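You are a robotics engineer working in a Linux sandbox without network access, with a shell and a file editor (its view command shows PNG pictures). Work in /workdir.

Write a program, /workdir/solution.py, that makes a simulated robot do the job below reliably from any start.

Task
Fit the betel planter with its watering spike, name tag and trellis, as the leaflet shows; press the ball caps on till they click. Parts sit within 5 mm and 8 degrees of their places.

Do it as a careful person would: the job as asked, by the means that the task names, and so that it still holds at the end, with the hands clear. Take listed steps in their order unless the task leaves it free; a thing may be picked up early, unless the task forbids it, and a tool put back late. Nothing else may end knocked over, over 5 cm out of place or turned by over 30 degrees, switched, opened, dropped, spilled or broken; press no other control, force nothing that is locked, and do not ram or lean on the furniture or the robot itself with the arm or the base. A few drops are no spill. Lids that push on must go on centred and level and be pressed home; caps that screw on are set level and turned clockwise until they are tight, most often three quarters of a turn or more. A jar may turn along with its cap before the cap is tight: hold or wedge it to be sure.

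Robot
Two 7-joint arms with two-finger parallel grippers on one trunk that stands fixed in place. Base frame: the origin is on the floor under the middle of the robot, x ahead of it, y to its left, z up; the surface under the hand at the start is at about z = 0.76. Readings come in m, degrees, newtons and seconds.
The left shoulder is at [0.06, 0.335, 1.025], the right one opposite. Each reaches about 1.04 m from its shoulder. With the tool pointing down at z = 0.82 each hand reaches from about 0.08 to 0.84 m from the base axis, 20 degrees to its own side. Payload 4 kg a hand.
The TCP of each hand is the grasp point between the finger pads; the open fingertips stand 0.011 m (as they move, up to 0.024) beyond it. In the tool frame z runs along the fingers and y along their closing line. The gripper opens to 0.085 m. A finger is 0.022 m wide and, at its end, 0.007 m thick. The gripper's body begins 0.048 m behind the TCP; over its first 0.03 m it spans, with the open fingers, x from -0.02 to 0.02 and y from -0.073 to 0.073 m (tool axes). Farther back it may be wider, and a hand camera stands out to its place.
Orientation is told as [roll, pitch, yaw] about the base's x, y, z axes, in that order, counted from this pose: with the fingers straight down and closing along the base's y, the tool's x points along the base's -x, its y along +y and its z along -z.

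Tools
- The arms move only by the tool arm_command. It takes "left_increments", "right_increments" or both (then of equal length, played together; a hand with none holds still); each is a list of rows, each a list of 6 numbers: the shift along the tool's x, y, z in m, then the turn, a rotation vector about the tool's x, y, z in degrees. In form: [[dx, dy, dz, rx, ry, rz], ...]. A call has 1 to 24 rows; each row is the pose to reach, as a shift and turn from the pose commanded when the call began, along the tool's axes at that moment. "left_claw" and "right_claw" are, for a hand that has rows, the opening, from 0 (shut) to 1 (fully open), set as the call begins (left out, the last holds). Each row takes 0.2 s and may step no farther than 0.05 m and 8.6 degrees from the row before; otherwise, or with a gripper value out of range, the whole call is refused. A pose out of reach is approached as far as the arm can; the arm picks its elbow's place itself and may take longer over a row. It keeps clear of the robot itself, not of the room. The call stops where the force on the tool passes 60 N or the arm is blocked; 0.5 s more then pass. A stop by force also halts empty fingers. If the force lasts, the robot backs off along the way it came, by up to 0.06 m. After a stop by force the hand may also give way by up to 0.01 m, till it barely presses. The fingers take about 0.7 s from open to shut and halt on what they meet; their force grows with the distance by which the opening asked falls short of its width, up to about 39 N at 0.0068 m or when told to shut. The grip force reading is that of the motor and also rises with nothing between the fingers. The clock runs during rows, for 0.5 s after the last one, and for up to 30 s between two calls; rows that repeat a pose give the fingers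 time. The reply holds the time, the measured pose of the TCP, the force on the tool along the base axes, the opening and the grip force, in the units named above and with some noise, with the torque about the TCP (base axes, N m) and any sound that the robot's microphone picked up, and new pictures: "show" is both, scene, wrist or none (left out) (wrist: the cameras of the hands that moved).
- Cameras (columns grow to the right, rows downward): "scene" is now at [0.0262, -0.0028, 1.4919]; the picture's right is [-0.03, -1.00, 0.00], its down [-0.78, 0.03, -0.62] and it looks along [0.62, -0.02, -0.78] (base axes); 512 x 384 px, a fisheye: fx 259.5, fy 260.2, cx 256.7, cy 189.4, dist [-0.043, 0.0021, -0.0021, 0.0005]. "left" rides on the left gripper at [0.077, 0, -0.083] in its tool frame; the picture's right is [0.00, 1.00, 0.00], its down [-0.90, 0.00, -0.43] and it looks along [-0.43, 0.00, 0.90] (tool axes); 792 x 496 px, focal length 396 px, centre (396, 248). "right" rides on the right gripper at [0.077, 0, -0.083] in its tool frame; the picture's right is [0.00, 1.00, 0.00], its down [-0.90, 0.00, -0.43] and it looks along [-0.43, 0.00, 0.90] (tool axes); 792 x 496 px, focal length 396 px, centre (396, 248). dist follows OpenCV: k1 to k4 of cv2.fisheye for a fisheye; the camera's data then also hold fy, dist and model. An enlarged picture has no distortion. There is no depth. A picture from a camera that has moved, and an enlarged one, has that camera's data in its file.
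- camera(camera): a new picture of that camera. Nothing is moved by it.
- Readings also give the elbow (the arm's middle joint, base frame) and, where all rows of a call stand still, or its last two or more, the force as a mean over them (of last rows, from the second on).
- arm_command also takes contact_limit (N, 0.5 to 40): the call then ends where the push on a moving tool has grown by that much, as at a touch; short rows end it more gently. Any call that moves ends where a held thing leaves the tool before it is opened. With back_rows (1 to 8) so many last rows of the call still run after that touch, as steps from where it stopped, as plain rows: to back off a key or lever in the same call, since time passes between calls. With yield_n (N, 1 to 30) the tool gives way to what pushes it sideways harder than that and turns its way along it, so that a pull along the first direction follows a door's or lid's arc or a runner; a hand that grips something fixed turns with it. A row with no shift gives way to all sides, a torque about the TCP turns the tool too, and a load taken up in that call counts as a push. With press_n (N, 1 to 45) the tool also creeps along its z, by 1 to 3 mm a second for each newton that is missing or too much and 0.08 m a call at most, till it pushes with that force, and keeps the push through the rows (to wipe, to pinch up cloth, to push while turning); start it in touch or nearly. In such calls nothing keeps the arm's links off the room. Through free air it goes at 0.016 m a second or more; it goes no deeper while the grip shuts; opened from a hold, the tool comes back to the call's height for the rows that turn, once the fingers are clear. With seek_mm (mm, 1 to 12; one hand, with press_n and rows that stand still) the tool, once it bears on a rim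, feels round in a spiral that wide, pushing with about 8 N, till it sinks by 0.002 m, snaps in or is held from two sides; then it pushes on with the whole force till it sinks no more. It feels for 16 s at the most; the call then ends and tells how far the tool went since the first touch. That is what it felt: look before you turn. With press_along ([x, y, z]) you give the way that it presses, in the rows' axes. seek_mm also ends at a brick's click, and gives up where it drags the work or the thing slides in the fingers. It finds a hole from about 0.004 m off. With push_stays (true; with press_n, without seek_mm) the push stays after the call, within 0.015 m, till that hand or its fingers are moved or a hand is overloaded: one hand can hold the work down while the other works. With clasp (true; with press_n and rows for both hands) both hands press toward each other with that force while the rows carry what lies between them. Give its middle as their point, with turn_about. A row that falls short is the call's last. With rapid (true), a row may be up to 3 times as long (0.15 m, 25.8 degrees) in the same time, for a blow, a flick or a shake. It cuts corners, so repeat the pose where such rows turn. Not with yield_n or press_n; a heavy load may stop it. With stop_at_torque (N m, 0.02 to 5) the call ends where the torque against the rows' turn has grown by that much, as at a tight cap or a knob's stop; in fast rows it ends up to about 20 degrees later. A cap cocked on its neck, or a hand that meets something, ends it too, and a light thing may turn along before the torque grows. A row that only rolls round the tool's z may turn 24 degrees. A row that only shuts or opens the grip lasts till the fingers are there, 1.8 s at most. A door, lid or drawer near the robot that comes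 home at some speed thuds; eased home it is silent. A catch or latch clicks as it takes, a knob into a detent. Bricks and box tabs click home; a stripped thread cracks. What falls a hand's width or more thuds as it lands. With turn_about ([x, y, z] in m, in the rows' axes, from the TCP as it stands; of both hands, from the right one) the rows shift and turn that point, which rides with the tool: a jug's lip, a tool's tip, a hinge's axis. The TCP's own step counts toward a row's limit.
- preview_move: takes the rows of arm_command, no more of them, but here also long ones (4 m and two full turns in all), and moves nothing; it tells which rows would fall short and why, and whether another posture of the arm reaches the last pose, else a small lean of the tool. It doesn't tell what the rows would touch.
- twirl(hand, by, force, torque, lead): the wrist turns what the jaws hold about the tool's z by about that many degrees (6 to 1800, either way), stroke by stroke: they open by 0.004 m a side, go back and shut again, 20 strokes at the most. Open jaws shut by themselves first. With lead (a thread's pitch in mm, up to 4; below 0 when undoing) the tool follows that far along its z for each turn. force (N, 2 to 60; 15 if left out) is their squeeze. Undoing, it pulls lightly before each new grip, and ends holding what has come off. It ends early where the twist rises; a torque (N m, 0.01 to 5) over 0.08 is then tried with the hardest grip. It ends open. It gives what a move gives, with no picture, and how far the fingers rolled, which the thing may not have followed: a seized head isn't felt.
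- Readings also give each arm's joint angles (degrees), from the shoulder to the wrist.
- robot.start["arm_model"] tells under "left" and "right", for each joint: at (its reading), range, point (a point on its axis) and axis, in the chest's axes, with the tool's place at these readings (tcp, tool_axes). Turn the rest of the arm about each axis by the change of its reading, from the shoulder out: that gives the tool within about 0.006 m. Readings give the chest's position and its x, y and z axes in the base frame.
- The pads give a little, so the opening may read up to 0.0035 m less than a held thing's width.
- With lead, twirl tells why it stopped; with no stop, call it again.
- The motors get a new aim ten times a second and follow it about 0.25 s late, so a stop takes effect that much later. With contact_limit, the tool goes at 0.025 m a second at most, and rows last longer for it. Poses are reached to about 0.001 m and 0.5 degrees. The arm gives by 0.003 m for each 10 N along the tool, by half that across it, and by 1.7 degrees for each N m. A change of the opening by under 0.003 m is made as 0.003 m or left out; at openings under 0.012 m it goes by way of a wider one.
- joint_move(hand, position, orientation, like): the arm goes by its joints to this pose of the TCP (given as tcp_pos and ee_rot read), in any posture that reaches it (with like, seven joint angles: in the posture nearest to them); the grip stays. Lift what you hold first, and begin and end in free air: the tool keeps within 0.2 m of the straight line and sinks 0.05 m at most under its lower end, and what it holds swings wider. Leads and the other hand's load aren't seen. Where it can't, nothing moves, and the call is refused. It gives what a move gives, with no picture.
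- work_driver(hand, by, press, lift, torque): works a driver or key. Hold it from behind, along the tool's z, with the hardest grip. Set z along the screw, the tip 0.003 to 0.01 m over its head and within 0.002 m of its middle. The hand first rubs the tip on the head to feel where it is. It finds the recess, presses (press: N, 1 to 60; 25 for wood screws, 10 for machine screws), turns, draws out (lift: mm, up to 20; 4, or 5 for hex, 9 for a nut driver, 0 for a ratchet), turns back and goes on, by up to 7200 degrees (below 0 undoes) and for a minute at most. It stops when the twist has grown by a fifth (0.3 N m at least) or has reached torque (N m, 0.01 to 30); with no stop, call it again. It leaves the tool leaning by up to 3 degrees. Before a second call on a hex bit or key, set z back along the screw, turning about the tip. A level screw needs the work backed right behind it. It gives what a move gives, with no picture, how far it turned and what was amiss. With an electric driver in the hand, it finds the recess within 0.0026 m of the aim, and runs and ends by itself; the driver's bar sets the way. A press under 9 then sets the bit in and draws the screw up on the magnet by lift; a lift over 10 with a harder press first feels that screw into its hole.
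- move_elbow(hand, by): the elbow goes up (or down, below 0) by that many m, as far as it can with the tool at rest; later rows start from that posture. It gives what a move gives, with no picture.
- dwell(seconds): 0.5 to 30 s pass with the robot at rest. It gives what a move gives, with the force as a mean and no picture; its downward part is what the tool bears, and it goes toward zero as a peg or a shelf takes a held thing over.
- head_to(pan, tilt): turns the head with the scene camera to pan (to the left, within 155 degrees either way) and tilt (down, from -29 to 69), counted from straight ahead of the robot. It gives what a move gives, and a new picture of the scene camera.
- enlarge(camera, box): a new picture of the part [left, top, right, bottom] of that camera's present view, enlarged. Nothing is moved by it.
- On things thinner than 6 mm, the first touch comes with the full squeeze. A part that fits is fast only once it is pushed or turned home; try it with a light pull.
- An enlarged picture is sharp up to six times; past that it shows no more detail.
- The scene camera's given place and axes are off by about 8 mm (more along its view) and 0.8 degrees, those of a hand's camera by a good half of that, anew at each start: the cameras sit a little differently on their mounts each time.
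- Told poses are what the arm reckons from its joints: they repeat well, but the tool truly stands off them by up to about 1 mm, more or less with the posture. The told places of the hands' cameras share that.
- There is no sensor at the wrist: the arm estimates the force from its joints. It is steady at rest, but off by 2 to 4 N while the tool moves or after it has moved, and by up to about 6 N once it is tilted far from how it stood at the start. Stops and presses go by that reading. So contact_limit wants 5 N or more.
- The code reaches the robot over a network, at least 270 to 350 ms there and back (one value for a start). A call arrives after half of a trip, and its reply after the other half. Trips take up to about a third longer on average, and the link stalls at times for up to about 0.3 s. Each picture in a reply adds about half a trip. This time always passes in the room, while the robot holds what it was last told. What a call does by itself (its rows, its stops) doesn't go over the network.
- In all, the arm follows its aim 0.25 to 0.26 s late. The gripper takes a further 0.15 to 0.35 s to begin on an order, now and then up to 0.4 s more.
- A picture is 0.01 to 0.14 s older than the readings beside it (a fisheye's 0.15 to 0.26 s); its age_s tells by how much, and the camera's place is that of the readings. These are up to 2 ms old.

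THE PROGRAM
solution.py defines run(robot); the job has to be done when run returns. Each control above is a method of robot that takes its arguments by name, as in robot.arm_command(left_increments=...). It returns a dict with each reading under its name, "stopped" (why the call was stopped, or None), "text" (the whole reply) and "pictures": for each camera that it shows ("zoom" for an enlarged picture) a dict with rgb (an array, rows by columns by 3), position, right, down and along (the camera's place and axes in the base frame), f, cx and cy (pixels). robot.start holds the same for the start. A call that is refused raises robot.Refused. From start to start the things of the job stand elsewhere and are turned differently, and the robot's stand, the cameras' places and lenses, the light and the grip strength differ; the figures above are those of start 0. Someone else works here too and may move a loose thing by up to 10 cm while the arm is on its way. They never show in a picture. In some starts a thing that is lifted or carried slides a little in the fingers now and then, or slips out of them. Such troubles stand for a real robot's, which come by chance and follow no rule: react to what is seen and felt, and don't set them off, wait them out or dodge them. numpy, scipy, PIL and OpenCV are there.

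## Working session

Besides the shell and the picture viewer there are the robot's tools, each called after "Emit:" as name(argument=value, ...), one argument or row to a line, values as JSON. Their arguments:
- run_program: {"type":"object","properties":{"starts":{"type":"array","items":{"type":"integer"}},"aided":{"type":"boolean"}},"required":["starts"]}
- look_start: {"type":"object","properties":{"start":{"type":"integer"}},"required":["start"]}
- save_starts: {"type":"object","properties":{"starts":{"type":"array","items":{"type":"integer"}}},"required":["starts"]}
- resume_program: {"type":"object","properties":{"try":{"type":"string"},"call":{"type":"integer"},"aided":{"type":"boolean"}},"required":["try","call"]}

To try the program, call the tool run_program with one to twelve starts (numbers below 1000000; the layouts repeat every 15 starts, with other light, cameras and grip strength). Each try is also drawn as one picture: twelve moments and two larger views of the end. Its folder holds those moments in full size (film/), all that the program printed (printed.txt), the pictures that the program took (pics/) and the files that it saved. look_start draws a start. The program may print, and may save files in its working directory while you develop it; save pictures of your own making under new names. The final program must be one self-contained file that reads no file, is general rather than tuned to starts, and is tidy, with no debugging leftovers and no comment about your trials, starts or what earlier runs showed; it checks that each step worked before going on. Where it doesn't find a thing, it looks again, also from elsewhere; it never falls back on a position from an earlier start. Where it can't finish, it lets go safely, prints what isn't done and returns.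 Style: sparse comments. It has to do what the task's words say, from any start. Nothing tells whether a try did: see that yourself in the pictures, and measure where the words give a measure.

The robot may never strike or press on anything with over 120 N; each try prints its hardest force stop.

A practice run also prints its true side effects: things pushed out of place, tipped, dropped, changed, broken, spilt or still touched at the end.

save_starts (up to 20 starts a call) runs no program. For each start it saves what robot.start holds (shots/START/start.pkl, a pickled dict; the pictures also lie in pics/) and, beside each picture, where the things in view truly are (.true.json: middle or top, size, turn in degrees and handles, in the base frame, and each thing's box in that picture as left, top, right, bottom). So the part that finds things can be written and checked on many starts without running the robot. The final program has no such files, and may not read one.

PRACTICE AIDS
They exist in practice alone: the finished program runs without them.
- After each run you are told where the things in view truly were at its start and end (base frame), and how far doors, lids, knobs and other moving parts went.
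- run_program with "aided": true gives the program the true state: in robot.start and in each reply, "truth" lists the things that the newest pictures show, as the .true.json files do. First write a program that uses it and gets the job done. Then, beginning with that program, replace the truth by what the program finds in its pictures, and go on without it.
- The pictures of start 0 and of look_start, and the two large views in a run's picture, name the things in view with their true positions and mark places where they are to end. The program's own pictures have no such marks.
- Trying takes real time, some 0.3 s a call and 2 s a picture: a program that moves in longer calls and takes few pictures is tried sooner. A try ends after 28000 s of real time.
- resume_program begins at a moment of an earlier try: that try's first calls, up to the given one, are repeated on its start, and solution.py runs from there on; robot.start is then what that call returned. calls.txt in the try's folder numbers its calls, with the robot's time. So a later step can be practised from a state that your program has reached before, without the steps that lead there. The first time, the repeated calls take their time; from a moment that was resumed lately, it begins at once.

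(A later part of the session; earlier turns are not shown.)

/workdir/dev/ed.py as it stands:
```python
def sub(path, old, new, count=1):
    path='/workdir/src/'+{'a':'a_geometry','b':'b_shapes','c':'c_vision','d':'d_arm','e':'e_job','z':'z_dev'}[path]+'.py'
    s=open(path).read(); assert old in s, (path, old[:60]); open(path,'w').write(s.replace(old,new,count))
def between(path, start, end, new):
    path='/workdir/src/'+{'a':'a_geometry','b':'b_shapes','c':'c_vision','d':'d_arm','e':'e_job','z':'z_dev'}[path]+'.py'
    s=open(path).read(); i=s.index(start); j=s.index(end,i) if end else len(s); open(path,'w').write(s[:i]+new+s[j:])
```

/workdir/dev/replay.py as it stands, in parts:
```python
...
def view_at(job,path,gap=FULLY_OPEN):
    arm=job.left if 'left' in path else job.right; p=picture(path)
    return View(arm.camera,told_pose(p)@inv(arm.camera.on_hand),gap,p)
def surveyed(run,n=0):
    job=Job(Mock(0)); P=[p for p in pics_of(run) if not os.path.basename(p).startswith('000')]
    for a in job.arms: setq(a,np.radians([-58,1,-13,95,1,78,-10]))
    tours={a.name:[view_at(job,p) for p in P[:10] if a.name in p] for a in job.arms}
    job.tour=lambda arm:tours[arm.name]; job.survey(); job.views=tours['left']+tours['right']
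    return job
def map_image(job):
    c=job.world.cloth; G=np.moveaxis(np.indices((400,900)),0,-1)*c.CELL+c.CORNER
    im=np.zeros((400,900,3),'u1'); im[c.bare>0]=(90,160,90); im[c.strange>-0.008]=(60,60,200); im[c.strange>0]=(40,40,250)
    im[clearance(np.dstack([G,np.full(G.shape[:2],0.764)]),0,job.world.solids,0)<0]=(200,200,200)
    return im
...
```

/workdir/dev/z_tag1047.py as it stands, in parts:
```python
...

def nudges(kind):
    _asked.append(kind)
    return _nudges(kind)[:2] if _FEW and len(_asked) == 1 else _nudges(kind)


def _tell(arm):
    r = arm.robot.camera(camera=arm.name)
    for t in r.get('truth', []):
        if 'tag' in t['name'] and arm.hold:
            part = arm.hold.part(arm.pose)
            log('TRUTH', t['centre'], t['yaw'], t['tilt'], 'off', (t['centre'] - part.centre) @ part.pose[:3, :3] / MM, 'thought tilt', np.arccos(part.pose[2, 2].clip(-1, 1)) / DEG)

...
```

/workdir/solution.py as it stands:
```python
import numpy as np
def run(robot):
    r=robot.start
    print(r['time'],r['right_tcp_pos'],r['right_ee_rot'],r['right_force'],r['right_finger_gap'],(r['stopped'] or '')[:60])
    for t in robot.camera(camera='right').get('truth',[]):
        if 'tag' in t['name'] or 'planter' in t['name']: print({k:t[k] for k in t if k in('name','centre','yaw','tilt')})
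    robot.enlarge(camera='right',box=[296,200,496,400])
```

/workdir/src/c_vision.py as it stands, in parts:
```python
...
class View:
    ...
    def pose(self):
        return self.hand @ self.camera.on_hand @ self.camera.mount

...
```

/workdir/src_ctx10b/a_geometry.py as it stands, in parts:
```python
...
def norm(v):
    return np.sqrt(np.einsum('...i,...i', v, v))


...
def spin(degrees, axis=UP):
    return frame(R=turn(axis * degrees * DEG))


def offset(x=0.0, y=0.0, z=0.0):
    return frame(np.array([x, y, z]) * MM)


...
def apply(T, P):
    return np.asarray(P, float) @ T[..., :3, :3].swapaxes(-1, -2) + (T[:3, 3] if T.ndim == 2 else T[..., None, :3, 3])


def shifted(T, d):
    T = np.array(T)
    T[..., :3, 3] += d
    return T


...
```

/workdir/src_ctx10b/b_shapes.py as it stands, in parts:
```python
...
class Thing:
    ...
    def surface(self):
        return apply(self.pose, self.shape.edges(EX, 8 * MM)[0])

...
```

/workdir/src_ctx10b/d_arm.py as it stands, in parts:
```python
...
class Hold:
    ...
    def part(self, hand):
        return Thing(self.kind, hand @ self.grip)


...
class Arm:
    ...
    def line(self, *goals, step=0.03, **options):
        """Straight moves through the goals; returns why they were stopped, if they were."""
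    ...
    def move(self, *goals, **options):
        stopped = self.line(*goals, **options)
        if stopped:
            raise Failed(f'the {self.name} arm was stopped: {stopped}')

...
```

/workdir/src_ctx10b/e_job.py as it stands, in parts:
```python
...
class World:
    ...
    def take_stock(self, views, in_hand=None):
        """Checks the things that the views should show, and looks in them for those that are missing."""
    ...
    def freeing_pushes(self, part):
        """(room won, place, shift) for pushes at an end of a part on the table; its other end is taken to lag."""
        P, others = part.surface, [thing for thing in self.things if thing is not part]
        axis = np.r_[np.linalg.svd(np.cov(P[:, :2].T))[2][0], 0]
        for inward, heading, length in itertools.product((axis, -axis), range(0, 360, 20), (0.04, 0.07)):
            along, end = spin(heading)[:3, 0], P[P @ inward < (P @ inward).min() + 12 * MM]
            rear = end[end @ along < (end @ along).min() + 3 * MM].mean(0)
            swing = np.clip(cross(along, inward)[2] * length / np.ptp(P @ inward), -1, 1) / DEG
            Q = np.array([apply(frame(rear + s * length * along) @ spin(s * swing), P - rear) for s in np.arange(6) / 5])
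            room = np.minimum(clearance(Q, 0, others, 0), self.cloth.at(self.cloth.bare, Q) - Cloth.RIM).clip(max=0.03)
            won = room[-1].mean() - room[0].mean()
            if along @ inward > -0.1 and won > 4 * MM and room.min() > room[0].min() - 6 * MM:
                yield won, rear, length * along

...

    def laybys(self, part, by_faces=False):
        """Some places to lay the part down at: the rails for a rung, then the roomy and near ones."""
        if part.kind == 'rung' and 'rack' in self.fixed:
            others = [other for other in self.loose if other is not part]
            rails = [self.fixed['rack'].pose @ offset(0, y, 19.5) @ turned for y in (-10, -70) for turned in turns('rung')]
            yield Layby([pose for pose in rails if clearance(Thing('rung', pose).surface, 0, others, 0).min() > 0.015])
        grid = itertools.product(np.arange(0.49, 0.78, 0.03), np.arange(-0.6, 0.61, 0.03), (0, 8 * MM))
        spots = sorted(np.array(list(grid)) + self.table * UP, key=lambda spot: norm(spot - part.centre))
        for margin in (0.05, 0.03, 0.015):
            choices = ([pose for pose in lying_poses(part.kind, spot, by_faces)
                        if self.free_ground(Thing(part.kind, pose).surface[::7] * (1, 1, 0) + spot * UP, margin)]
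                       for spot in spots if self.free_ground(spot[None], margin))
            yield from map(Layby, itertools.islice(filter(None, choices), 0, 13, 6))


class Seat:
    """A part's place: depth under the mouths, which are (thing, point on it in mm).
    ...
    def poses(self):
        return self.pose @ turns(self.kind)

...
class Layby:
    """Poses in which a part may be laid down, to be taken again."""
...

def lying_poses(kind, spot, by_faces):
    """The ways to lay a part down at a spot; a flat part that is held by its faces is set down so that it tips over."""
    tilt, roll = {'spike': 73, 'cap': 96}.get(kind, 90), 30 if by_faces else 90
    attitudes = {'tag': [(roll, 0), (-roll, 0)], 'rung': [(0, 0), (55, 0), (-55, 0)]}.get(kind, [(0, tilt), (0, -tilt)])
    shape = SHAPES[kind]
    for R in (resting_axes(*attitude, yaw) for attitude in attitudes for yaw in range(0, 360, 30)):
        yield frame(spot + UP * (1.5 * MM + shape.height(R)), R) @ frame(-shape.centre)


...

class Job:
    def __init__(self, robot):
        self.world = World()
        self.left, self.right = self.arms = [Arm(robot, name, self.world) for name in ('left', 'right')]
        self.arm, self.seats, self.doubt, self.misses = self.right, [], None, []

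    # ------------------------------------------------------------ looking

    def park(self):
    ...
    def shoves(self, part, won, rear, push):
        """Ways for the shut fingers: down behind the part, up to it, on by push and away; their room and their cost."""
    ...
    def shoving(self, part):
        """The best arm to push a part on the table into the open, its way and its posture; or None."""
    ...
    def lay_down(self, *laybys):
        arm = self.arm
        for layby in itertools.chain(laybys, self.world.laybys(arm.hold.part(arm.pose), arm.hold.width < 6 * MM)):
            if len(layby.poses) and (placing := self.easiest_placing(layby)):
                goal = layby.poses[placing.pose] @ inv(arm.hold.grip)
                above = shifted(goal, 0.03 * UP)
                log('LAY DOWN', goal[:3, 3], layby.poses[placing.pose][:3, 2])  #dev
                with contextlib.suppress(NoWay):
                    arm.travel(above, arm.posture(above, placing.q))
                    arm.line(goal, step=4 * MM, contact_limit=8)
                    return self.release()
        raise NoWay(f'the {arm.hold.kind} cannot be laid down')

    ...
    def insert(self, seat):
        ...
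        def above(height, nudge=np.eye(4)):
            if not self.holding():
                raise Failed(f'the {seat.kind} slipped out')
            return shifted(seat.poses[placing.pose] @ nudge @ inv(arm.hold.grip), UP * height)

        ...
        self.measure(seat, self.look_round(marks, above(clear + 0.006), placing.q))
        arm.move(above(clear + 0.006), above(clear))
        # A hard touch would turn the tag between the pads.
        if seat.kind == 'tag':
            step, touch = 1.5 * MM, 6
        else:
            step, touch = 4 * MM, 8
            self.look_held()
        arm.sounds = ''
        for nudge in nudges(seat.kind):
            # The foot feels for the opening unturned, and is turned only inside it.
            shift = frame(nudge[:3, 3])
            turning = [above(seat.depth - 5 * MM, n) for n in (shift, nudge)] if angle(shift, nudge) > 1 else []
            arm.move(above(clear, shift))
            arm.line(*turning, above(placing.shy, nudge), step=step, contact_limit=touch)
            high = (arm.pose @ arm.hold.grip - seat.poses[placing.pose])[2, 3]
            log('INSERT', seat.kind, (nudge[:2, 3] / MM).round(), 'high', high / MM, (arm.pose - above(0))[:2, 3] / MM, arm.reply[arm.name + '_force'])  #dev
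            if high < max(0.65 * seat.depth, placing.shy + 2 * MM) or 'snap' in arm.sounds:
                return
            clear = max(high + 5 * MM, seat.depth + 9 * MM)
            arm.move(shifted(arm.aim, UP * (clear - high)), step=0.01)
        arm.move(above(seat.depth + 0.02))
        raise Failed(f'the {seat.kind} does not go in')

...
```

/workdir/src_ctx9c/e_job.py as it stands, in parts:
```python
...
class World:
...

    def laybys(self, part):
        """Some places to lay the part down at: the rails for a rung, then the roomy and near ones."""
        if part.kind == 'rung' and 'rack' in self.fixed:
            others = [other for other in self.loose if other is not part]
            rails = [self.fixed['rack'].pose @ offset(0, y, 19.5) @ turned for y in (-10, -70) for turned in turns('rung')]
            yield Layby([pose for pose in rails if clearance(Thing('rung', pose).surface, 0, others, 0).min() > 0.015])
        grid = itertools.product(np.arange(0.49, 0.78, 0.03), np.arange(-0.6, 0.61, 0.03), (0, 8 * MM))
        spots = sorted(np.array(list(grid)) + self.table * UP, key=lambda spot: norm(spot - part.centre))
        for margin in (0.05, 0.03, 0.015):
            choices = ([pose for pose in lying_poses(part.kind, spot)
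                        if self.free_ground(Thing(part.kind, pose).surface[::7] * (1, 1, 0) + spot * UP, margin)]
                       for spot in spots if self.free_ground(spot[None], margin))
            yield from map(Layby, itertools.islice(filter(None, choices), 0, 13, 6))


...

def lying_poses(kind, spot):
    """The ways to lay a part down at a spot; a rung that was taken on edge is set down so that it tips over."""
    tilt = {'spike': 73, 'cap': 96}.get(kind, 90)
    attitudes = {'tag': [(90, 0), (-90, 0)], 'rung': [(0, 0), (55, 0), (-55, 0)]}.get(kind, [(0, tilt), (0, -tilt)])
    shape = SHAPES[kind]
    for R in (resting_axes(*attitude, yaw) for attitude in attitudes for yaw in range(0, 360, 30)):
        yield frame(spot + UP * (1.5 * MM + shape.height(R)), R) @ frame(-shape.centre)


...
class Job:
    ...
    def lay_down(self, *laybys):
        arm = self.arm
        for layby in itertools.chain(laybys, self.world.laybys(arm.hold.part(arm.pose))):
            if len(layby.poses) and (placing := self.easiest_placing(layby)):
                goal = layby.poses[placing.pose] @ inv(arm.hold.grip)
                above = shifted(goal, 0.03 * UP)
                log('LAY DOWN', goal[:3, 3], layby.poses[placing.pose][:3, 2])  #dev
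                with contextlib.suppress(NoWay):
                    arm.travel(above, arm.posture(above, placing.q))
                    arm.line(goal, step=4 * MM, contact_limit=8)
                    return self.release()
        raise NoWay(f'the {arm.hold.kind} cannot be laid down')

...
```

```bash
cd /workdir && cat > /tmp/e.py <<'EOF'
exec(open('/workdir/dev/ed.py').read())
between('e', "def nudges(kind):", "class Job:", '''def nudges(kind):
    """Shifts in mm with which a part is lowered till it finds its opening, the likeliest first."""
    if kind == 'tag':
        # Its slot is narrow, and it shows only its edge in the hand: it may have tipped between the pads unseen.
        grid = itertools.product((0, 1, -8, 8), np.arange(-3, 3.1, 0.5))
        return sorted(grid, key=lambda shift: 0.6 * abs(shift[0]) ** 0.5 + abs(shift[1]))[:44]
    grid = np.array(list(itertools.product(range(-8, 9, 2), repeat=2)))
    return grid[np.argsort(norm(grid * (1, 1.9)))[:17]]


''')
between('e', "        arm.sounds = ''\n        for nudge in nudges", "        arm.move(above(seat.depth + 0.02))", '''
        def lower(*goals):
            arm.line(*goals, step=step, contact_limit=touch)
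            log('INSERT', seat.kind, x, y, 'high', (arm.pose @ arm.hold.grip - seat.poses[placing.pose])[2, 3] / MM, apply(inv(seat.poses[placing.pose]), (arm.pose @ arm.hold.grip)[:3, 3])[:2] / MM, arm.reply[arm.name + '_force'])  #dev
            return (arm.pose @ arm.hold.grip - seat.poses[placing.pose])[2, 3]

        arm.sounds, rims, enough = '', [seat.depth], max(0.65 * seat.depth, placing.shy + 2 * MM)
        for x, y in nudges(seat.kind):
            arm.move(above(clear, offset(x, y)))
            high = lower(above(placing.shy, offset(x, y)))
            rims.append(high)
            # A tag that jams with its foot in the slot is turned upright there.
            for foot in sorted((x, x - 4, x + 4), key=abs):
                if seat.kind == 'tag' and enough <= high < np.median(rims[:-1]) - 3 * MM:
                    upright = offset(0, y, 70) @ spin(-foot / 70 / DEG, EY) @ offset(z=-70)
                    high = lower(above(high + 2 * MM, upright), above(placing.shy, upright))
            if high < enough or 'snap' in arm.sounds:
                return
            clear = max(max(high, rims[-1], np.median(rims)) + 5 * MM, seat.depth + 9 * MM)
            arm.move(shifted(arm.aim, UP * (clear - high)), step=0.01)
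''')
sub('e', "def laybys(self, part, by_faces=False):", "def laybys(self, part):")
sub('e', "lying_poses(part.kind, spot, by_faces)", "lying_poses(part.kind, spot)")
between('e', "def lying_poses(", "    shape = SHAPES[kind]\n    for R in", '''def lying_poses(kind, spot):
    """The ways to lay a part down at a spot."""
    tilt = {'spike': 73, 'cap': 96}.get(kind, 90)
    attitudes = {'tag': [(90, 0), (-90, 0)], 'rung': [(0, 0), (55, 0), (-55, 0)]}.get(kind, [(0, tilt), (0, -tilt)])
''')
sub('e', '''self.world.laybys(arm.hold.part(arm.pose), arm.hold.width < 6 * MM)):
''', '''self.world.laybys(arm.hold.part(arm.pose))):
            # A tag that is held by its faces is set down on its foot, leaning so that it tips over into the layby.
            if arm.hold.width < 6 * MM:
                layby = Layby([pose @ spin(-60 * pose[2, 1], EX) for pose in layby.poses])
''')
EOF
python /tmp/e.py && cat > /tmp/p.py <<'EOF'
exec(open('/workdir/dev/replay.py').read())
run='/workdir/runs/050_start1047'
job=surveyed(run); w=job.world; planter=w.fixed['planter']
w.loose=[p for p in w.loose if p.kind not in('tag','spike')]
s=Seat('spike',35,(planter,(*SOCKET,80))); w.mounted.append(s.part)
w.take_stock([view_at(job,run+f'/pics/{n}_right.png',0.05) for n in(240,243,245)])
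tag=[p for p in w.loose if p.kind=='tag'][0]; print(tag.centre*1000,tag.pose[:3,2],tag.surface[:,2].min()*1000,w.table*1000)
pushes=list(w.freeing_pushes(tag)); print(len(pushes))
for won,rear,push in pushes:
    way,room,pen=job.shoves(tag,won,rear,push)
    print(round(won*1000,1),(rear*1000).round(),(push*1000).round(),len(room),(room>0).sum(),(room.max()*1000).round(1) if len(room) else None)
print(job.shoving(tag) is not None)
print('bare',w.cloth.at(w.cloth.bare,tag.surface).min(),'strange',w.cloth.at(w.cloth.strange,tag.surface).max())
im=map_image(job); cv2.imwrite('/tmp/s.png',cv2.resize(im[::-1,::-1],None,fx=1.5,fy=1.5))
EOF
timeout 550 python /tmp/p.py
```

```text
[720.68  -4.25 761.56] [-1.    0.05  0.  ] 759.7578319055583 760.5097848137406
0
False
bare 0.07347599 strange -0.07506358
```

```bash
cd /workdir && sed -i 's/- Cloth.RIM).clip(max=0.03)/- Cloth.RIM).clip(max=0.05)/' src/e_job.py && cat >> /tmp/p.py <<'EOF'
best=job.shoving(tag)
if best: print(best[0].name,(best[1][:,:3,3]*1000).round(),best[1][0,:3,2])
EOF
timeout 550 python /tmp/p.py; cat dev/hemmed.py; cat dev/case1016.py
```

```text
[720.68  -4.25 761.56] [-1.    0.05  0.  ] 759.7578319055583 760.5097848137406
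3
5.6 [754.  -1. 762.] [-12. -69.   0.] 120 0 -1000.0
4.4 [686.  20. 762.] [  7. -39.   0.] 0 0 None
4.5 [686.  20. 762.] [ 12. -69.   0.] 0 0 None
False
bare 0.07347599 strange -0.07506358
exec(open('/workdir/dev/thali.py').read().split("\ndef one(")[0])
CL={}
def one(run,kind,what,rng):
    d=next(x for x in loadall(run+'/drops.pkl')); d=dict(d,run=run,kind=kind)
    cloth,things=CL[run]
    d['before']=[(t.kind,t.pose) for t in things]+[(k,p) for k,p in d['before'] if k in('leaflet','clutter')]
    job,seat=scene(d,d['before']); w=job.world; w.cloth=cloth
    th=Thing('thali',frame((*true_of(run,'steel thali')['centre'][:2],0.76))); pl=w.fixed['planter']; ob=th if what=='thali' else pl
    for _ in range(300):
        if what=='thali': a=rng.uniform(170,250); base=th.pose[:3,3]
        else:
            k=rng.choice([0,90,180,270],p=[.15,.35,.15,.35]); a=np.arctan2(pl.pose[1,0],pl.pose[0,0])/DEG+k; base=pl.pose[:3,3]+spin(a)[:3,1]*rng.uniform(-1,1)*(.06 if k%180 else .03)
        out=spin(a)[:3,0]; yaw=a+90+rng.choice([0,180])+rng.normal(0,4); sh=SHAPES[kind]
        R={'tag':resting_axes(90,0,yaw+90),'rung':resting_axes(0,0,yaw)}.get(kind,resting_axes(0,{'cap':96,'spike':73}.get(kind,90),yaw))
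        for r in np.arange(0.06,0.25,0.001):
            p=Thing(kind,frame(base*(1,1,0)+UP*.76+out*r+UP*sh.height(R),R)@frame(-sh.centre))
            if clearance(p.surface,0,[ob],0).min()>0.0005: break
        if clearance(p.surface,0,w.things,0).min()>0: break
    else: return 'no pose'
    w.loose=[q for q in w.loose if q.kind!=kind]+[p]
    b=job.shoving(p)
    if not b:
        return f'NONE at {p.centre} out {a%360:.0f} pushes {len(list(w.freeing_pushes(p)))}'
    arm,way,q=b; B=hand_balls(0); push=(way[6]-way[4])[:3,3]
    return f"{arm.name[0]} c{job.cost:.1f} lean {np.arccos(-way[0,2,2])/DEG:.0f} true room {clearance(apply(way,B[:,:3]),B[:,3],[ob],0).min()/MM:.1f} push out {push@out/MM:.0f} len {norm(push)/MM:.0f} end {(unit(push)@p.pose[:3,2]):.1f}"
if __name__=='__main__':
    for run in sys.argv[1:]:
        CL[run]=cloth_of(run); rng=np.random.default_rng(int(run[-2:]))
        for kind,what in [(k,'planter') for k in PARTS]+[('short cane','thali'),('long cane','thali')]:
            t0=time.time(); r=one(run,kind,what,rng); print(run[-2:],kind.ljust(10),what[:2],r,f'{time.time()-t0:.0f}s',flush=True)
exec(open('/workdir/dev/thali.py').read().split("\ndef one(")[0])
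def case(run='/workdir/runs/037_start1016',first=-1):
    cloth,things=cloth_of(run)
    S=load_shots(run); last=[s for s in S if s['name']=='look'][first]
    job=Job(Mock(0)); w=job.world; w.table=0.76; w.cloth=cloth; w.keep_out={}
    for k,p in last['others']:
        t=Thing(k,p)
        if k in PARTS: w.loose.append(t)
        else: w.fixed[k]=t
    w.keep_out={'leaflet':Thing('leaflet',frame((.85,.18,.76))@spin(30,EY)),'clutter':Thing('clutter',frame((.97,0,.76)))}
    for a in job.arms: setq(a,np.radians([-58,1,-13,95,1,78,-10]))
    return job
if __name__=='__main__':
    job=case(); w=job.world
    p=next(t for t in w.loose if t.kind=='spike'); print(p.pose, p.centre, w.fixed['planter'].pose, w.fixed['rack'].pose)
    print('in planter frame',apply(inv(w.fixed['planter'].pose),apply(p.pose,[[0,0,0],[0,0,.068]]))/MM)
    print('in rack frame',apply(inv(w.fixed['rack'].pose),apply(p.pose,[[0,0,0],[0,0,.068]]))/MM)
    for t in w.things:
        if t is not p: print(t.kind, clearance(p.surface,0,[t],0).min()/MM)
    x,y=np.linalg.svd(np.cov(p.surface[:,:2].T))[2][0]
    for h in np.arctan2(y,x)/DEG+np.arange(0,360,90):
        push=w.freeing_push(p,h); print(h,push)
        if push is not None:
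            way,room,cost=job.shoves(p,h,push); print(np.sort(room)[::-1][:10]/MM)
```

```bash
cd /workdir && cp final050_backup.txt solution.py && wc -l solution.py src/*.py && ls && ls dev && diff <(cat src_ctx10b/*.py) <(cat src/*.py)
```

```text
  1818 solution.py
    97 src/a_geometry.py
   255 src/b_shapes.py
   362 src/c_vision.py
   267 src/d_arm.py
   888 src/e_job.py
    57 src/z_dev.py
  3744 total
dev
final050_backup.txt
pics
runs
shots
solution.py
src
src_ctx10a
src_ctx10b
src_ctx5
src_ctx7a
src_ctx7b
src_ctx8a
src_ctx9a
src_ctx9b
src_ctx9c
start0
ba.py
bare.py
base.py
blocked.py
build.py
case1016.py
cloth.py
clothcost.py
colours.pkl
colours.py
dish.py
dropplan.py
drops.py
dropset.py
dropstat.py
e1.py
e10.py
e11.py
e12.py
e13.py
e14.py
e2.py
e3.py
e4.py
e5.py
e6.py
e7.py
e8.py
e9.py
ed.py
elbows.py
endtag.py
final_a.py
held.py
hemmed.py
hops.py
inhand.py
kin.py
lastlook.py
load.py
mont.py
mounts.pkl
moves.py
multi.py
o2.py
o3.py
o4.py
o5.py
offline.py
rect.py
replay.py
shapefit.py
shots.py
slips.py
sum.sh
t1.py
t2.py
t3.py
t4.py
tagcheck.py
tags.py
takes.py
thali.py
tr.py
z_collect.py
z_drop.py
z_miss.py
z_resume.py
z_resume0.py
z_resume1030.py
z_tag1027.py
z_tag1047.py
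1093c1093
<             room = np.minimum(clearance(Q, 0, others, 0), self.cloth.at(self.cloth.bare, Q) - Cloth.RIM).clip(max=0.03)
---
>             room = np.minimum(clearance(Q, 0, others, 0), self.cloth.at(self.cloth.bare, Q) - Cloth.RIM).clip(max=0.05)
1109c1109
<     def laybys(self, part, by_faces=False):
---
>     def laybys(self, part):
1118c1118
<             choices = ([pose for pose in lying_poses(part.kind, spot, by_faces)
---
>             choices = ([pose for pose in lying_poses(part.kind, spot)
1166,1169c1166,1169
< def lying_poses(kind, spot, by_faces):
<     """The ways to lay a part down at a spot; a flat part that is held by its faces is set down so that it tips over."""
<     tilt, roll = {'spike': 73, 'cap': 96}.get(kind, 90), 30 if by_faces else 90
<     attitudes = {'tag': [(roll, 0), (-roll, 0)], 'rung': [(0, 0), (55, 0), (-55, 0)]}.get(kind, [(0, tilt), (0, -tilt)])
---
> def lying_poses(kind, spot):
>     """The ways to lay a part down at a spot."""
>     tilt = {'spike': 73, 'cap': 96}.get(kind, 90)
>     attitudes = {'tag': [(90, 0), (-90, 0)], 'rung': [(0, 0), (55, 0), (-55, 0)]}.get(kind, [(0, tilt), (0, -tilt)])
1220,1225c1220,1226
<     """Shifts and turns with which a part is lowered till it finds its opening, the likeliest first."""
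<     grid = np.array(list(itertools.product(range(-4, 5), repeat=2)))
<     if kind != 'tag':
<         return [offset(2 * x, 2 * y) for x, y in grid[np.argsort(norm(grid * (1, 1.9)))[:17]]]
<     # The tag shows only its edge in the hand, so it may have tipped between the pads unseen.
<     return [offset(0, y, 70) @ spin(3.5 * x, EY) @ offset(z=-70) for x, y in grid[np.argsort(norm(grid * (1.15, 1)))[:33]]]
---
>     """Shifts in mm with which a part is lowered till it finds its opening, the likeliest first."""
>     if kind == 'tag':
>         # Its slot is narrow, and it shows only its edge in the hand: it may have tipped between the pads unseen.
>         grid = itertools.product((0, 1, -8, 8), np.arange(-3, 3.1, 0.5))
>         return sorted(grid, key=lambda shift: 0.6 * abs(shift[0]) ** 0.5 + abs(shift[1]))[:44]
>     grid = np.array(list(itertools.product(range(-8, 9, 2), repeat=2)))
>     return grid[np.argsort(norm(grid * (1, 1.9)))[:17]]
1646c1647,1650
<         for layby in itertools.chain(laybys, self.world.laybys(arm.hold.part(arm.pose), arm.hold.width < 6 * MM)):
---
>         for layby in itertools.chain(laybys, self.world.laybys(arm.hold.part(arm.pose))):
>             # A tag that is held by its faces is set down on its foot, leaning so that it tips over into the layby.
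>             if arm.hold.width < 6 * MM:
>                 layby = Layby([pose @ spin(-60 * pose[2, 1], EX) for pose in layby.poses])
1699,1708c1703,1719
<         arm.sounds = ''
<         for nudge in nudges(seat.kind):
<             # The foot feels for the opening unturned, and is turned only inside it.
<             shift = frame(nudge[:3, 3])
<             turning = [above(seat.depth - 5 * MM, n) for n in (shift, nudge)] if angle(shift, nudge) > 1 else []
<             arm.move(above(clear, shift))
<             arm.line(*turning, above(placing.shy, nudge), step=step, contact_limit=touch)
<             high = (arm.pose @ arm.hold.grip - seat.poses[placing.pose])[2, 3]
<             log('INSERT', seat.kind, (nudge[:2, 3] / MM).round(), 'high', high / MM, (arm.pose - above(0))[:2, 3] / MM, arm.reply[arm.name + '_force'])  #dev
<             if high < max(0.65 * seat.depth, placing.shy + 2 * MM) or 'snap' in arm.sounds:
---
> 
>         def lower(*goals):
>             arm.line(*goals, step=step, contact_limit=touch)
>             log('INSERT', seat.kind, x, y, 'high', (arm.pose @ arm.hold.grip - seat.poses[placing.pose])[2, 3] / MM, apply(inv(seat.poses[placing.pose]), (arm.pose @ arm.hold.grip)[:3, 3])[:2] / MM, arm.reply[arm.name + '_force'])  #dev
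>             return (arm.pose @ arm.hold.grip - seat.poses[placing.pose])[2, 3]
> 
>         arm.sounds, rims, enough = '', [seat.depth], max(0.65 * seat.depth, placing.shy + 2 * MM)
>         for x, y in nudges(seat.kind):
>             arm.move(above(clear, offset(x, y)))
>             high = lower(above(placing.shy, offset(x, y)))
>             rims.append(high)
>             # A tag that jams with its foot in the slot is turned upright there.
>             for foot in sorted((x, x - 4, x + 4), key=abs):
>                 if seat.kind == 'tag' and enough <= high < np.median(rims[:-1]) - 3 * MM:
>                     upright = offset(0, y, 70) @ spin(-foot / 70 / DEG, EY) @ offset(z=-70)
>                     high = lower(above(high + 2 * MM, upright), above(placing.shy, upright))
>             if high < enough or 'snap' in arm.sounds:
1710c1721
<             clear = max(high + 5 * MM, seat.depth + 9 * MM)
---
>             clear = max(max(high, rims[-1], np.median(rims)) + 5 * MM, seat.depth + 9 * MM)
```

```bash
cd /workdir && sed -n 1,330p src/e_job.py
```

```text
# ---------------------------------------------------------------- the table

DISH_SLIDE = 33 * MM


class World:
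    """What is known of the table. keep_out holds spaces that the arms avoid but that hide nothing."""

    def __init__(self):
        self.table, self.cloth = 0.76, None
        self.fixed, self.loose, self.mounted, self.unmoved_dishes = {}, [], [], []
        self.keep_out = {'unknown': Thing('unknown', frame((0.38, 0, self.table)))}

    @property
    def solids(self):
        return [*self.fixed.values(), *self.loose, *self.mounted]

    @property
    def things(self):
        return [*self.solids, *self.keep_out.values()]

    @contextlib.contextmanager
    def keeping_out(self, thing):
        """Has the arms avoid a thing that may or may not be there."""
        self.keep_out[thing] = thing
        try:
            yield thing
        finally:
            del self.keep_out[thing]

    def room(self, hands, balls, ignoring=None):
        things = [thing for thing in self.things if thing is not ignoring]
        return clearance(apply(hands, balls[:, :3]), balls[:, 3], things, self.table).min(-1)

    def put_planter(self, pose):
        if 'planter' not in self.fixed:
            self.fixed.update(planter=Thing('planter', pose), plant=Thing('plant', pose))
        change = pose @ inv(self.fixed['planter'].pose)
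        for thing in (self.fixed['planter'], self.fixed['plant'], *self.mounted):
            thing.pose = change @ thing.pose

    def find(self, kind, views, count=1):
        levels = [self.table + {'planter': 0, 'rack': 0, 'rung': 14}.get(kind, 5) * MM]
        others = [thing for thing in self.solids if kind in PARTS or thing.kind != kind]
        if kind == 'planter':
            others = self.loose
        found = find(kind, views, others, self.table, levels, count, lambda p: 0.33 < p[0] < 1 and abs(p[1]) < 0.85)
        if kind in PARTS and len(found) < count:
            planter = self.fixed['planter']
            found += find(kind, views, others + found, self.table, [self.table + 78 * MM], count - len(found),
                          lambda p: norm(p - planter.centre) < 0.14)
        log('find', kind, *[f'{t.support:.2f} {(t.centre / MM).round(1)} t{np.arccos(t.pose[2, 2].clip(-1, 1)) / DEG:.0f}' for t in found])  #dev
        return found

    def count(self, kind):
        return sum(part.kind == kind and part.sure for part in self.loose + self.mounted)

    def gone(self, thing, views):
        """True if the views should show the thing and do not, or if it was only a guess."""
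        if sum(len(view.outline(thing, self.solids)[0]) for view in views) < 40:
            return False
        others = [other for other in self.solids if other is not thing]
        support = fit(Thing(thing.kind, thing.pose), views, others, (2, 2, 2, 1, 1, 2), reach=3 * MM)
        if support < 0.55: log('gone?', thing.kind, support)  #dev
        return support < 0.45 or not thing.sure

    def take_stock(self, views, in_hand=None):
        """Checks the things that the views should show, and looks in them for those that are missing."""
        if 'planter' not in self.fixed or self.gone(self.fixed['planter'], views):
            for planter in self.find('planter', views):
                self.put_planter(planter.pose)
        if 'planter' not in self.fixed:
            return
        if 'rack' not in self.fixed or self.gone(self.fixed['rack'], views):
            self.fixed.update(('rack', rack) for rack in self.find('rack', views))
        self.loose = [part for part in self.loose if not self.gone(part, views)]
        for kind, count in PARTS.items():
            missing = count - self.count(kind) - (kind == in_hand)
            if missing > 0:
                self.loose += self.find(kind, views, missing)
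        canes = [[part.pose[:3, 3] for part in self.loose if part.kind == kind and part.pose[2, 2] > 0.98]
                 for kind in ('long cane', 'short cane')]
        if len(canes[0]) == len(canes[1]) == 2:
            back, front = np.mean(canes, 1)
            heading = spin(np.arctan2(*(back - front)[1::-1]) / DEG - 90)
            self.fixed['stand'] = Thing('stand', frame((*(back + front)[:2] / 2, self.table)) @ heading
                                        @ offset(*-np.mean(STAND_PEGS, 0)))

    def on_brink(self, part):
        """True for a part that lies on the cane board, so near its edge that a jolt would roll it off."""
        if 'stand' not in self.fixed:
            return False
        x, y, z = np.abs(apply(inv(self.fixed['stand'].pose), part.centre)) / MM
        return z > 15 and -8 < max(x - 150, y - 110) < 3

    def free_ground(self, P, margin):
        """True if the ground is level and free at the points P and that far round them."""
        P = P[:, None] + margin * np.array([spin(a)[:3, 0] * r / 4 for a in range(0, 360, 30) for r in range(1, 5)])
        return (self.cloth.at(self.cloth.bare, P).min() > 0.03
                and clearance(P - 2 * MM * UP, 0, self.solids, self.table).max() < 0
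                and clearance(P + 6 * MM * UP, 0, self.things, self.table).min() > 5 * MM)

    def freeing_pushes(self, part):
        """(room won, place, shift) for pushes at an end of a part on the table; its other end is taken to lag."""
        P, others = part.surface, [thing for thing in self.things if thing is not part]
        axis = np.r_[np.linalg.svd(np.cov(P[:, :2].T))[2][0], 0]
        for inward, heading, length in itertools.product((axis, -axis), range(0, 360, 20), (0.04, 0.07)):
            along, end = spin(heading)[:3, 0], P[P @ inward < (P @ inward).min() + 12 * MM]
            rear = end[end @ along < (end @ along).min() + 3 * MM].mean(0)
            swing = np.clip(cross(along, inward)[2] * length / np.ptp(P @ inward), -1, 1) / DEG
            Q = np.array([apply(frame(rear + s * length * along) @ spin(s * swing), P - rear) for s in np.arange(6) / 5])
            room = np.minimum(clearance(Q, 0, others, 0), self.cloth.at(self.cloth.bare, Q) - Cloth.RIM).clip(max=0.05)
            won = room[-1].mean() - room[0].mean()
            if along @ inward > -0.1 and won > 4 * MM and room.min() > room[0].min() - 6 * MM:
                yield won, rear, length * along

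    def dish_pushes(self, dish, part):
        """(angle off the best, place on the rim with x inward) for sliding a dish off a part without crowding anything."""
        away, radius = np.arctan2(*(dish.centre - part.centre)[1::-1]) / DEG, dish.shape.radius
        rim = dish.centre + Rim.HEIGHT / 3 * UP + radius * np.array([spin(a)[:3, 0] for a in range(0, 360, 5)])
        others = [thing for thing in self.things if thing.kind not in ('dish', 'clutter') and thing is not part]
        for aside in (-50, -40, -30, 30, 40, 50):
            place = dish.pose @ spin(away + aside) @ frame(-radius * EX)
            before, after = (clearance(rim + d * place[:3, 0], 0, others, 0).min() for d in (0, DISH_SLIDE))
            if after > min(before, 0.01) - MM:
                yield abs(aside), place

    def laybys(self, part):
        """Some places to lay the part down at: the rails for a rung, then the roomy and near ones."""
        if part.kind == 'rung' and 'rack' in self.fixed:
            others = [other for other in self.loose if other is not part]
            rails = [self.fixed['rack'].pose @ offset(0, y, 19.5) @ turned for y in (-10, -70) for turned in turns('rung')]
            yield Layby([pose for pose in rails if clearance(Thing('rung', pose).surface, 0, others, 0).min() > 0.015])
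        grid = itertools.product(np.arange(0.49, 0.78, 0.03), np.arange(-0.6, 0.61, 0.03), (0, 8 * MM))
        spots = sorted(np.array(list(grid)) + self.table * UP, key=lambda spot: norm(spot - part.centre))
        for margin in (0.05, 0.03, 0.015):
            choices = ([pose for pose in lying_poses(part.kind, spot)
                        if self.free_ground(Thing(part.kind, pose).surface[::7] * (1, 1, 0) + spot * UP, margin)]
                       for spot in spots if self.free_ground(spot[None], margin))
            yield from map(Layby, itertools.islice(filter(None, choices), 0, 13, 6))


class Seat:
    """A part's place: depth under the mouths, which are (thing, point on it in mm).

    The part is let go at one of the heights shy above its place; the tag slides home where the leaves bar the hand.
    """

    def __init__(self, kind, depth, *mouths):
        self.kind, self.depth, self.mouths = kind, depth * MM, mouths
        heights = {'tag': [-1, 12, 20, 26], 'spike': [-1, 14], 'cap': [1.5]}.get(kind, [-1])
        self.shy = MM * np.array([height for height in heights if height < 0.65 * depth])
        self.part, self.clicked = Thing(kind, self.pose), False

    @property
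    def entries(self):
        return np.array([apply(thing.pose, np.array(point) * MM) for thing, point in self.mouths])

    @property
    def pose(self):
        entries = self.entries
        along = entries[1] - entries[0] if len(entries) == 2 else self.mouths[0][0].pose[:3, 0]
        return frame(entries.mean(0) - UP * self.depth) @ spin(np.arctan2(along[1], along[0]) / DEG)

    @property
    def poses(self):
        return self.pose @ turns(self.kind)

    def misfit(self, pose):
        """How far a part in that pose is above its place and beside it, at its worst foot."""
        feet = apply(pose, [(x * MM, 0, 0) for x in (PEGS if self.kind == 'rung' else [0])])
        d = feet[:, None] - (self.entries - UP * self.depth)
        return d[..., 2].mean(1).max(), norm(d[..., :2]).min(1).max()


class Layby:
    """Poses in which a part may be laid down, to be taken again."""

    depth, shy = 0.0, np.zeros(1)

    def __init__(self, poses):
        self.poses = np.reshape(poses, (-1, 4, 4))


def lying_poses(kind, spot):
    """The ways to lay a part down at a spot."""
    tilt = {'spike': 73, 'cap': 96}.get(kind, 90)
    attitudes = {'tag': [(90, 0), (-90, 0)], 'rung': [(0, 0), (55, 0), (-55, 0)]}.get(kind, [(0, tilt), (0, -tilt)])
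    shape = SHAPES[kind]
    for R in (resting_axes(*attitude, yaw) for attitude in attitudes for yaw in range(0, 360, 30)):
        yield frame(spot + UP * (1.5 * MM + shape.height(R)), R) @ frame(-shape.centre)


# ---------------------------------------------------------------- the job

# Per kind, the ways to grip it: the place between the pads (closing along its y), the width in mm, and a cost.
GRIPS = {
    'spike': [(offset(z=56), 36, 0), (offset(z=21), 15.6, 3)],
    'tag': [(offset(x, 0, 68 + abs(x) / 3), 4, abs(x) / 20) for x in (0, -10, 10, -18, 18)]
           + [(offset(z=68) @ spin(90), 46, 5)],
    'long cane': [(offset(z=99), 17, 0), (offset(z=60), 17, 2)],
    'short cane': [(offset(z=60), 17, 0)],
    'rung': [(offset(x, 0, 4), 22, abs(x) / 25) for x in (0, -40, 40)],
    'cap': [(offset(z=20.5), 22.6, 0)],
}
# More ways, good only for getting a part out of an awkward place.
SPARE_GRIPS = {
    'spike': [],
    'tag': [(offset(z=z) @ spin(90), 12, 6) for z in (14, 38)],
    'long cane': [(offset(z=z), 17, 3) for z in (8, 30, 80)] + [(offset(z=134), 9, 4)],
    'short cane': [(offset(z=z), 17, 3) for z in (8, 32)] + [(offset(z=83), 9, 4)],
    'rung': [(offset(x, 0, 4), 22, 3) for x in (-88, -64, 64, 88)]
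            + [(offset(x, 0, 4) @ spin(90, EX), 8, 5) for x in (-50, 0, 50)],
    'cap': [(offset(z=6), 17, 3), (offset(z=15.5) @ spin(90, EX), 31, 3)],
}
# How far in mm the fingertips reach past that place, how far it lies off the pads' middle, and a cost.
BITES = [(12, 0, 0), (8, 0, 0.3), (6, 5, 0.7), (6, -5, 0.7), (5, 0, 1), (2.5, 0, 2.5), (2, 6, 3), (2, -6, 3),
         (0, 0, 4), (0, 10, 4), (0, -10, 4)]
OPEN_TO_TAKE, OPEN_TO_LEAVE, LIFT = 14 * MM, 8 * MM, 55 * MM
EASY = 11  # a plan that costs more is cramped or has gone wrong before

Plan = collections.namedtuple('Plan', 'arm part pose hand width q goal')
Placing = collections.namedtuple('Placing', 'pose shy q')


def grasps(kind, spare):
    """(cost, the hand's pose on the part, the width between the pads)."""
    grips = GRIPS[kind] + SPARE_GRIPS[kind] * spare
    for (place, width, cost), tilt, (past, off, shallow) in itertools.product(grips, range(-180, 180, 10), BITES):
        # The pads have to reach past a round part's axis, at a pinch only with one corner.
        corner = past * abs(np.sin(tilt * DEG)) + (11 - abs(off)) * abs(np.cos(tilt * DEG))
        if past > 4 or not SHAPES[kind].round.all() or (spare and corner > 3.5):
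            hidden_foot = 'cane' in kind and 28 < tilt < 58
            hand = place @ hand_pose((0, 0, 0), 0, tilt) @ offset(off, 0, past - finger_reach(width * MM) / MM)
            yield cost + shallow + hidden_foot + abs(tilt - 5) / 35, hand, width * MM


def nudges(kind):
    """Shifts in mm with which a part is lowered till it finds its opening, the likeliest first."""
    if kind == 'tag':
        # Its slot is narrow, and it shows only its edge in the hand: it may have tipped between the pads unseen.
        grid = itertools.product((0, 1, -8, 8), np.arange(-3, 3.1, 0.5))
        return sorted(grid, key=lambda shift: 0.6 * abs(shift[0]) ** 0.5 + abs(shift[1]))[:44]
    grid = np.array(list(itertools.product(range(-8, 9, 2), repeat=2)))
    return grid[np.argsort(norm(grid * (1, 1.9)))[:17]]


class Job:
    def __init__(self, robot):
        self.world = World()
        self.left, self.right = self.arms = [Arm(robot, name, self.world) for name in ('left', 'right')]
        self.arm, self.seats, self.doubt, self.misses = self.right, [], None, []

    # ------------------------------------------------------------ looking

    def park(self):
        side = self.arm.chain.side
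        if not self.arm.visit([hand_pose((0.3, 0.58 * side, self.world.table + 0.34), 55 * side, 5)]):
            raise NoWay(f'the {self.arm.name} arm cannot be moved aside')

    def use(self, arm):
        if arm is not self.arm:
            self.park()
            self.arm = arm

    def best_arm(self, ways, room, penalty):
        """The arm, the way and the posture that cost least; None if neither arm can work along any of the ways."""
        options = []
        for arm in self.arms:
            cost, q = arm.postures(ways, room)
            cost += penalty + 0.3 * np.abs(q - arm.q).max(1) + (arm is not self.arm)
            options.append((cost.min(), arm, ways[cost.argmin()], q[cost.argmin()]))
        cost, *best = min(options, key=lambda option: option[0])
        log('BEST', best[0].name, cost, best[1][0, :3, 2])  #dev
        self.cost = cost  #dev
        return best if np.isfinite(cost) else None

    def tour(self, arm):
        self.use(arm)
        arm.jaws(FULLY_OPEN)
        side, views = arm.chain.side, []
        for x, y, z, heading, tilt in ((0.52, 0.47, 0.33, 70, 5), (0.62, 0.42, 0.33, 0, 25), (0.55, 0.28, 0.3, -15, 55),
                                       (0.62, 0.1, 0.33, 0, 25), (0.6, 0.2, 0.3, -80, 5)):
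            goals = [hand_pose((x, y * side, self.world.table + z + up), heading * side, tilt) for up in (0, 0.07, 0.13)]
            if arm.visit(goals, np.arange(3)):
                views.append(arm.look())
        return views

    def survey(self):
        world, views = self.world, []
        for arm in self.arms:
            views += self.tour(arm)
            arm.camera.white = white_balance([view for view in views if view.camera is arm.camera])
        pairs = common_marks(views)
        world.table = calibrate([arm.camera for arm in self.arms], pairs, world.table)
        world.take_stock(views)
        for y in (0, 0.25, -0.25):
            if 'planter' not in world.fixed:
                world.take_stock(self.look_at(np.array([0.68, y, world.table]), 0.45))
        if 'planter' not in world.fixed:
            raise Failed('the planter is not to be seen')
        world.cloth = Cloth(views, world.table, world.fixed.values())
        world.unmoved_dishes = list(world.cloth.dishes(views))
        world.fixed.update(enumerate(world.unmoved_dishes))
        planter = world.fixed['planter'].pose[:3, 3]
        leaflet = leaflet_pose(pairs, world.table, planter[0] + 0.12)
        if leaflet is None:
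            leaflet = frame(planter + 0.16 * EX) @ spin(25, EY)
        log('leaflet', leaflet[:3, 3], leaflet[:3, 0])  #dev
        world.keep_out = {'leaflet': Thing('leaflet', leaflet),
                          'clutter': Thing('clutter', frame((max(leaflet[0, 3] + 0.12, 0.95), 0, world.table)))}
        log('dishes', *[f'{t.centre} {t.shape.radius}' for t in world.things if t.kind == 'dish'])  #dev

    def look_at(self, point, distance, slant=0):
        """Pictures of a point from three sides: from above, or with slant more from the side."""
        arm, views = self.arm, []
        if not arm.hold and arm.gap < 0.04:
            arm.jaws(0.05)
        towards = np.arctan2(point[1] - 0.33 * arm.chain.side, point[0]) / DEG
        for heading, tilt in ((-30, 40), (0, 12), (30, 40)):
            goals, penalty = [], []
            for turned, tilted, farther in itertools.product((0, -25, 25), (0, 15, 30), (0, 0.08, 0.16)):
                hand = hand_pose(point, towards + heading + turned, tilt + abs(slant - tilted))
                camera = hand @ arm.camera.on_hand
                goals.append(shifted(hand, point - camera[:3, 3] - (distance + farther) * camera[:3, 2]))
                penalty.append(abs(turned) / 25 + tilted / 15 + farther / 0.08)
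            if arm.visit(goals, np.array(penalty)):
                views.append(arm.look())
        return views
```

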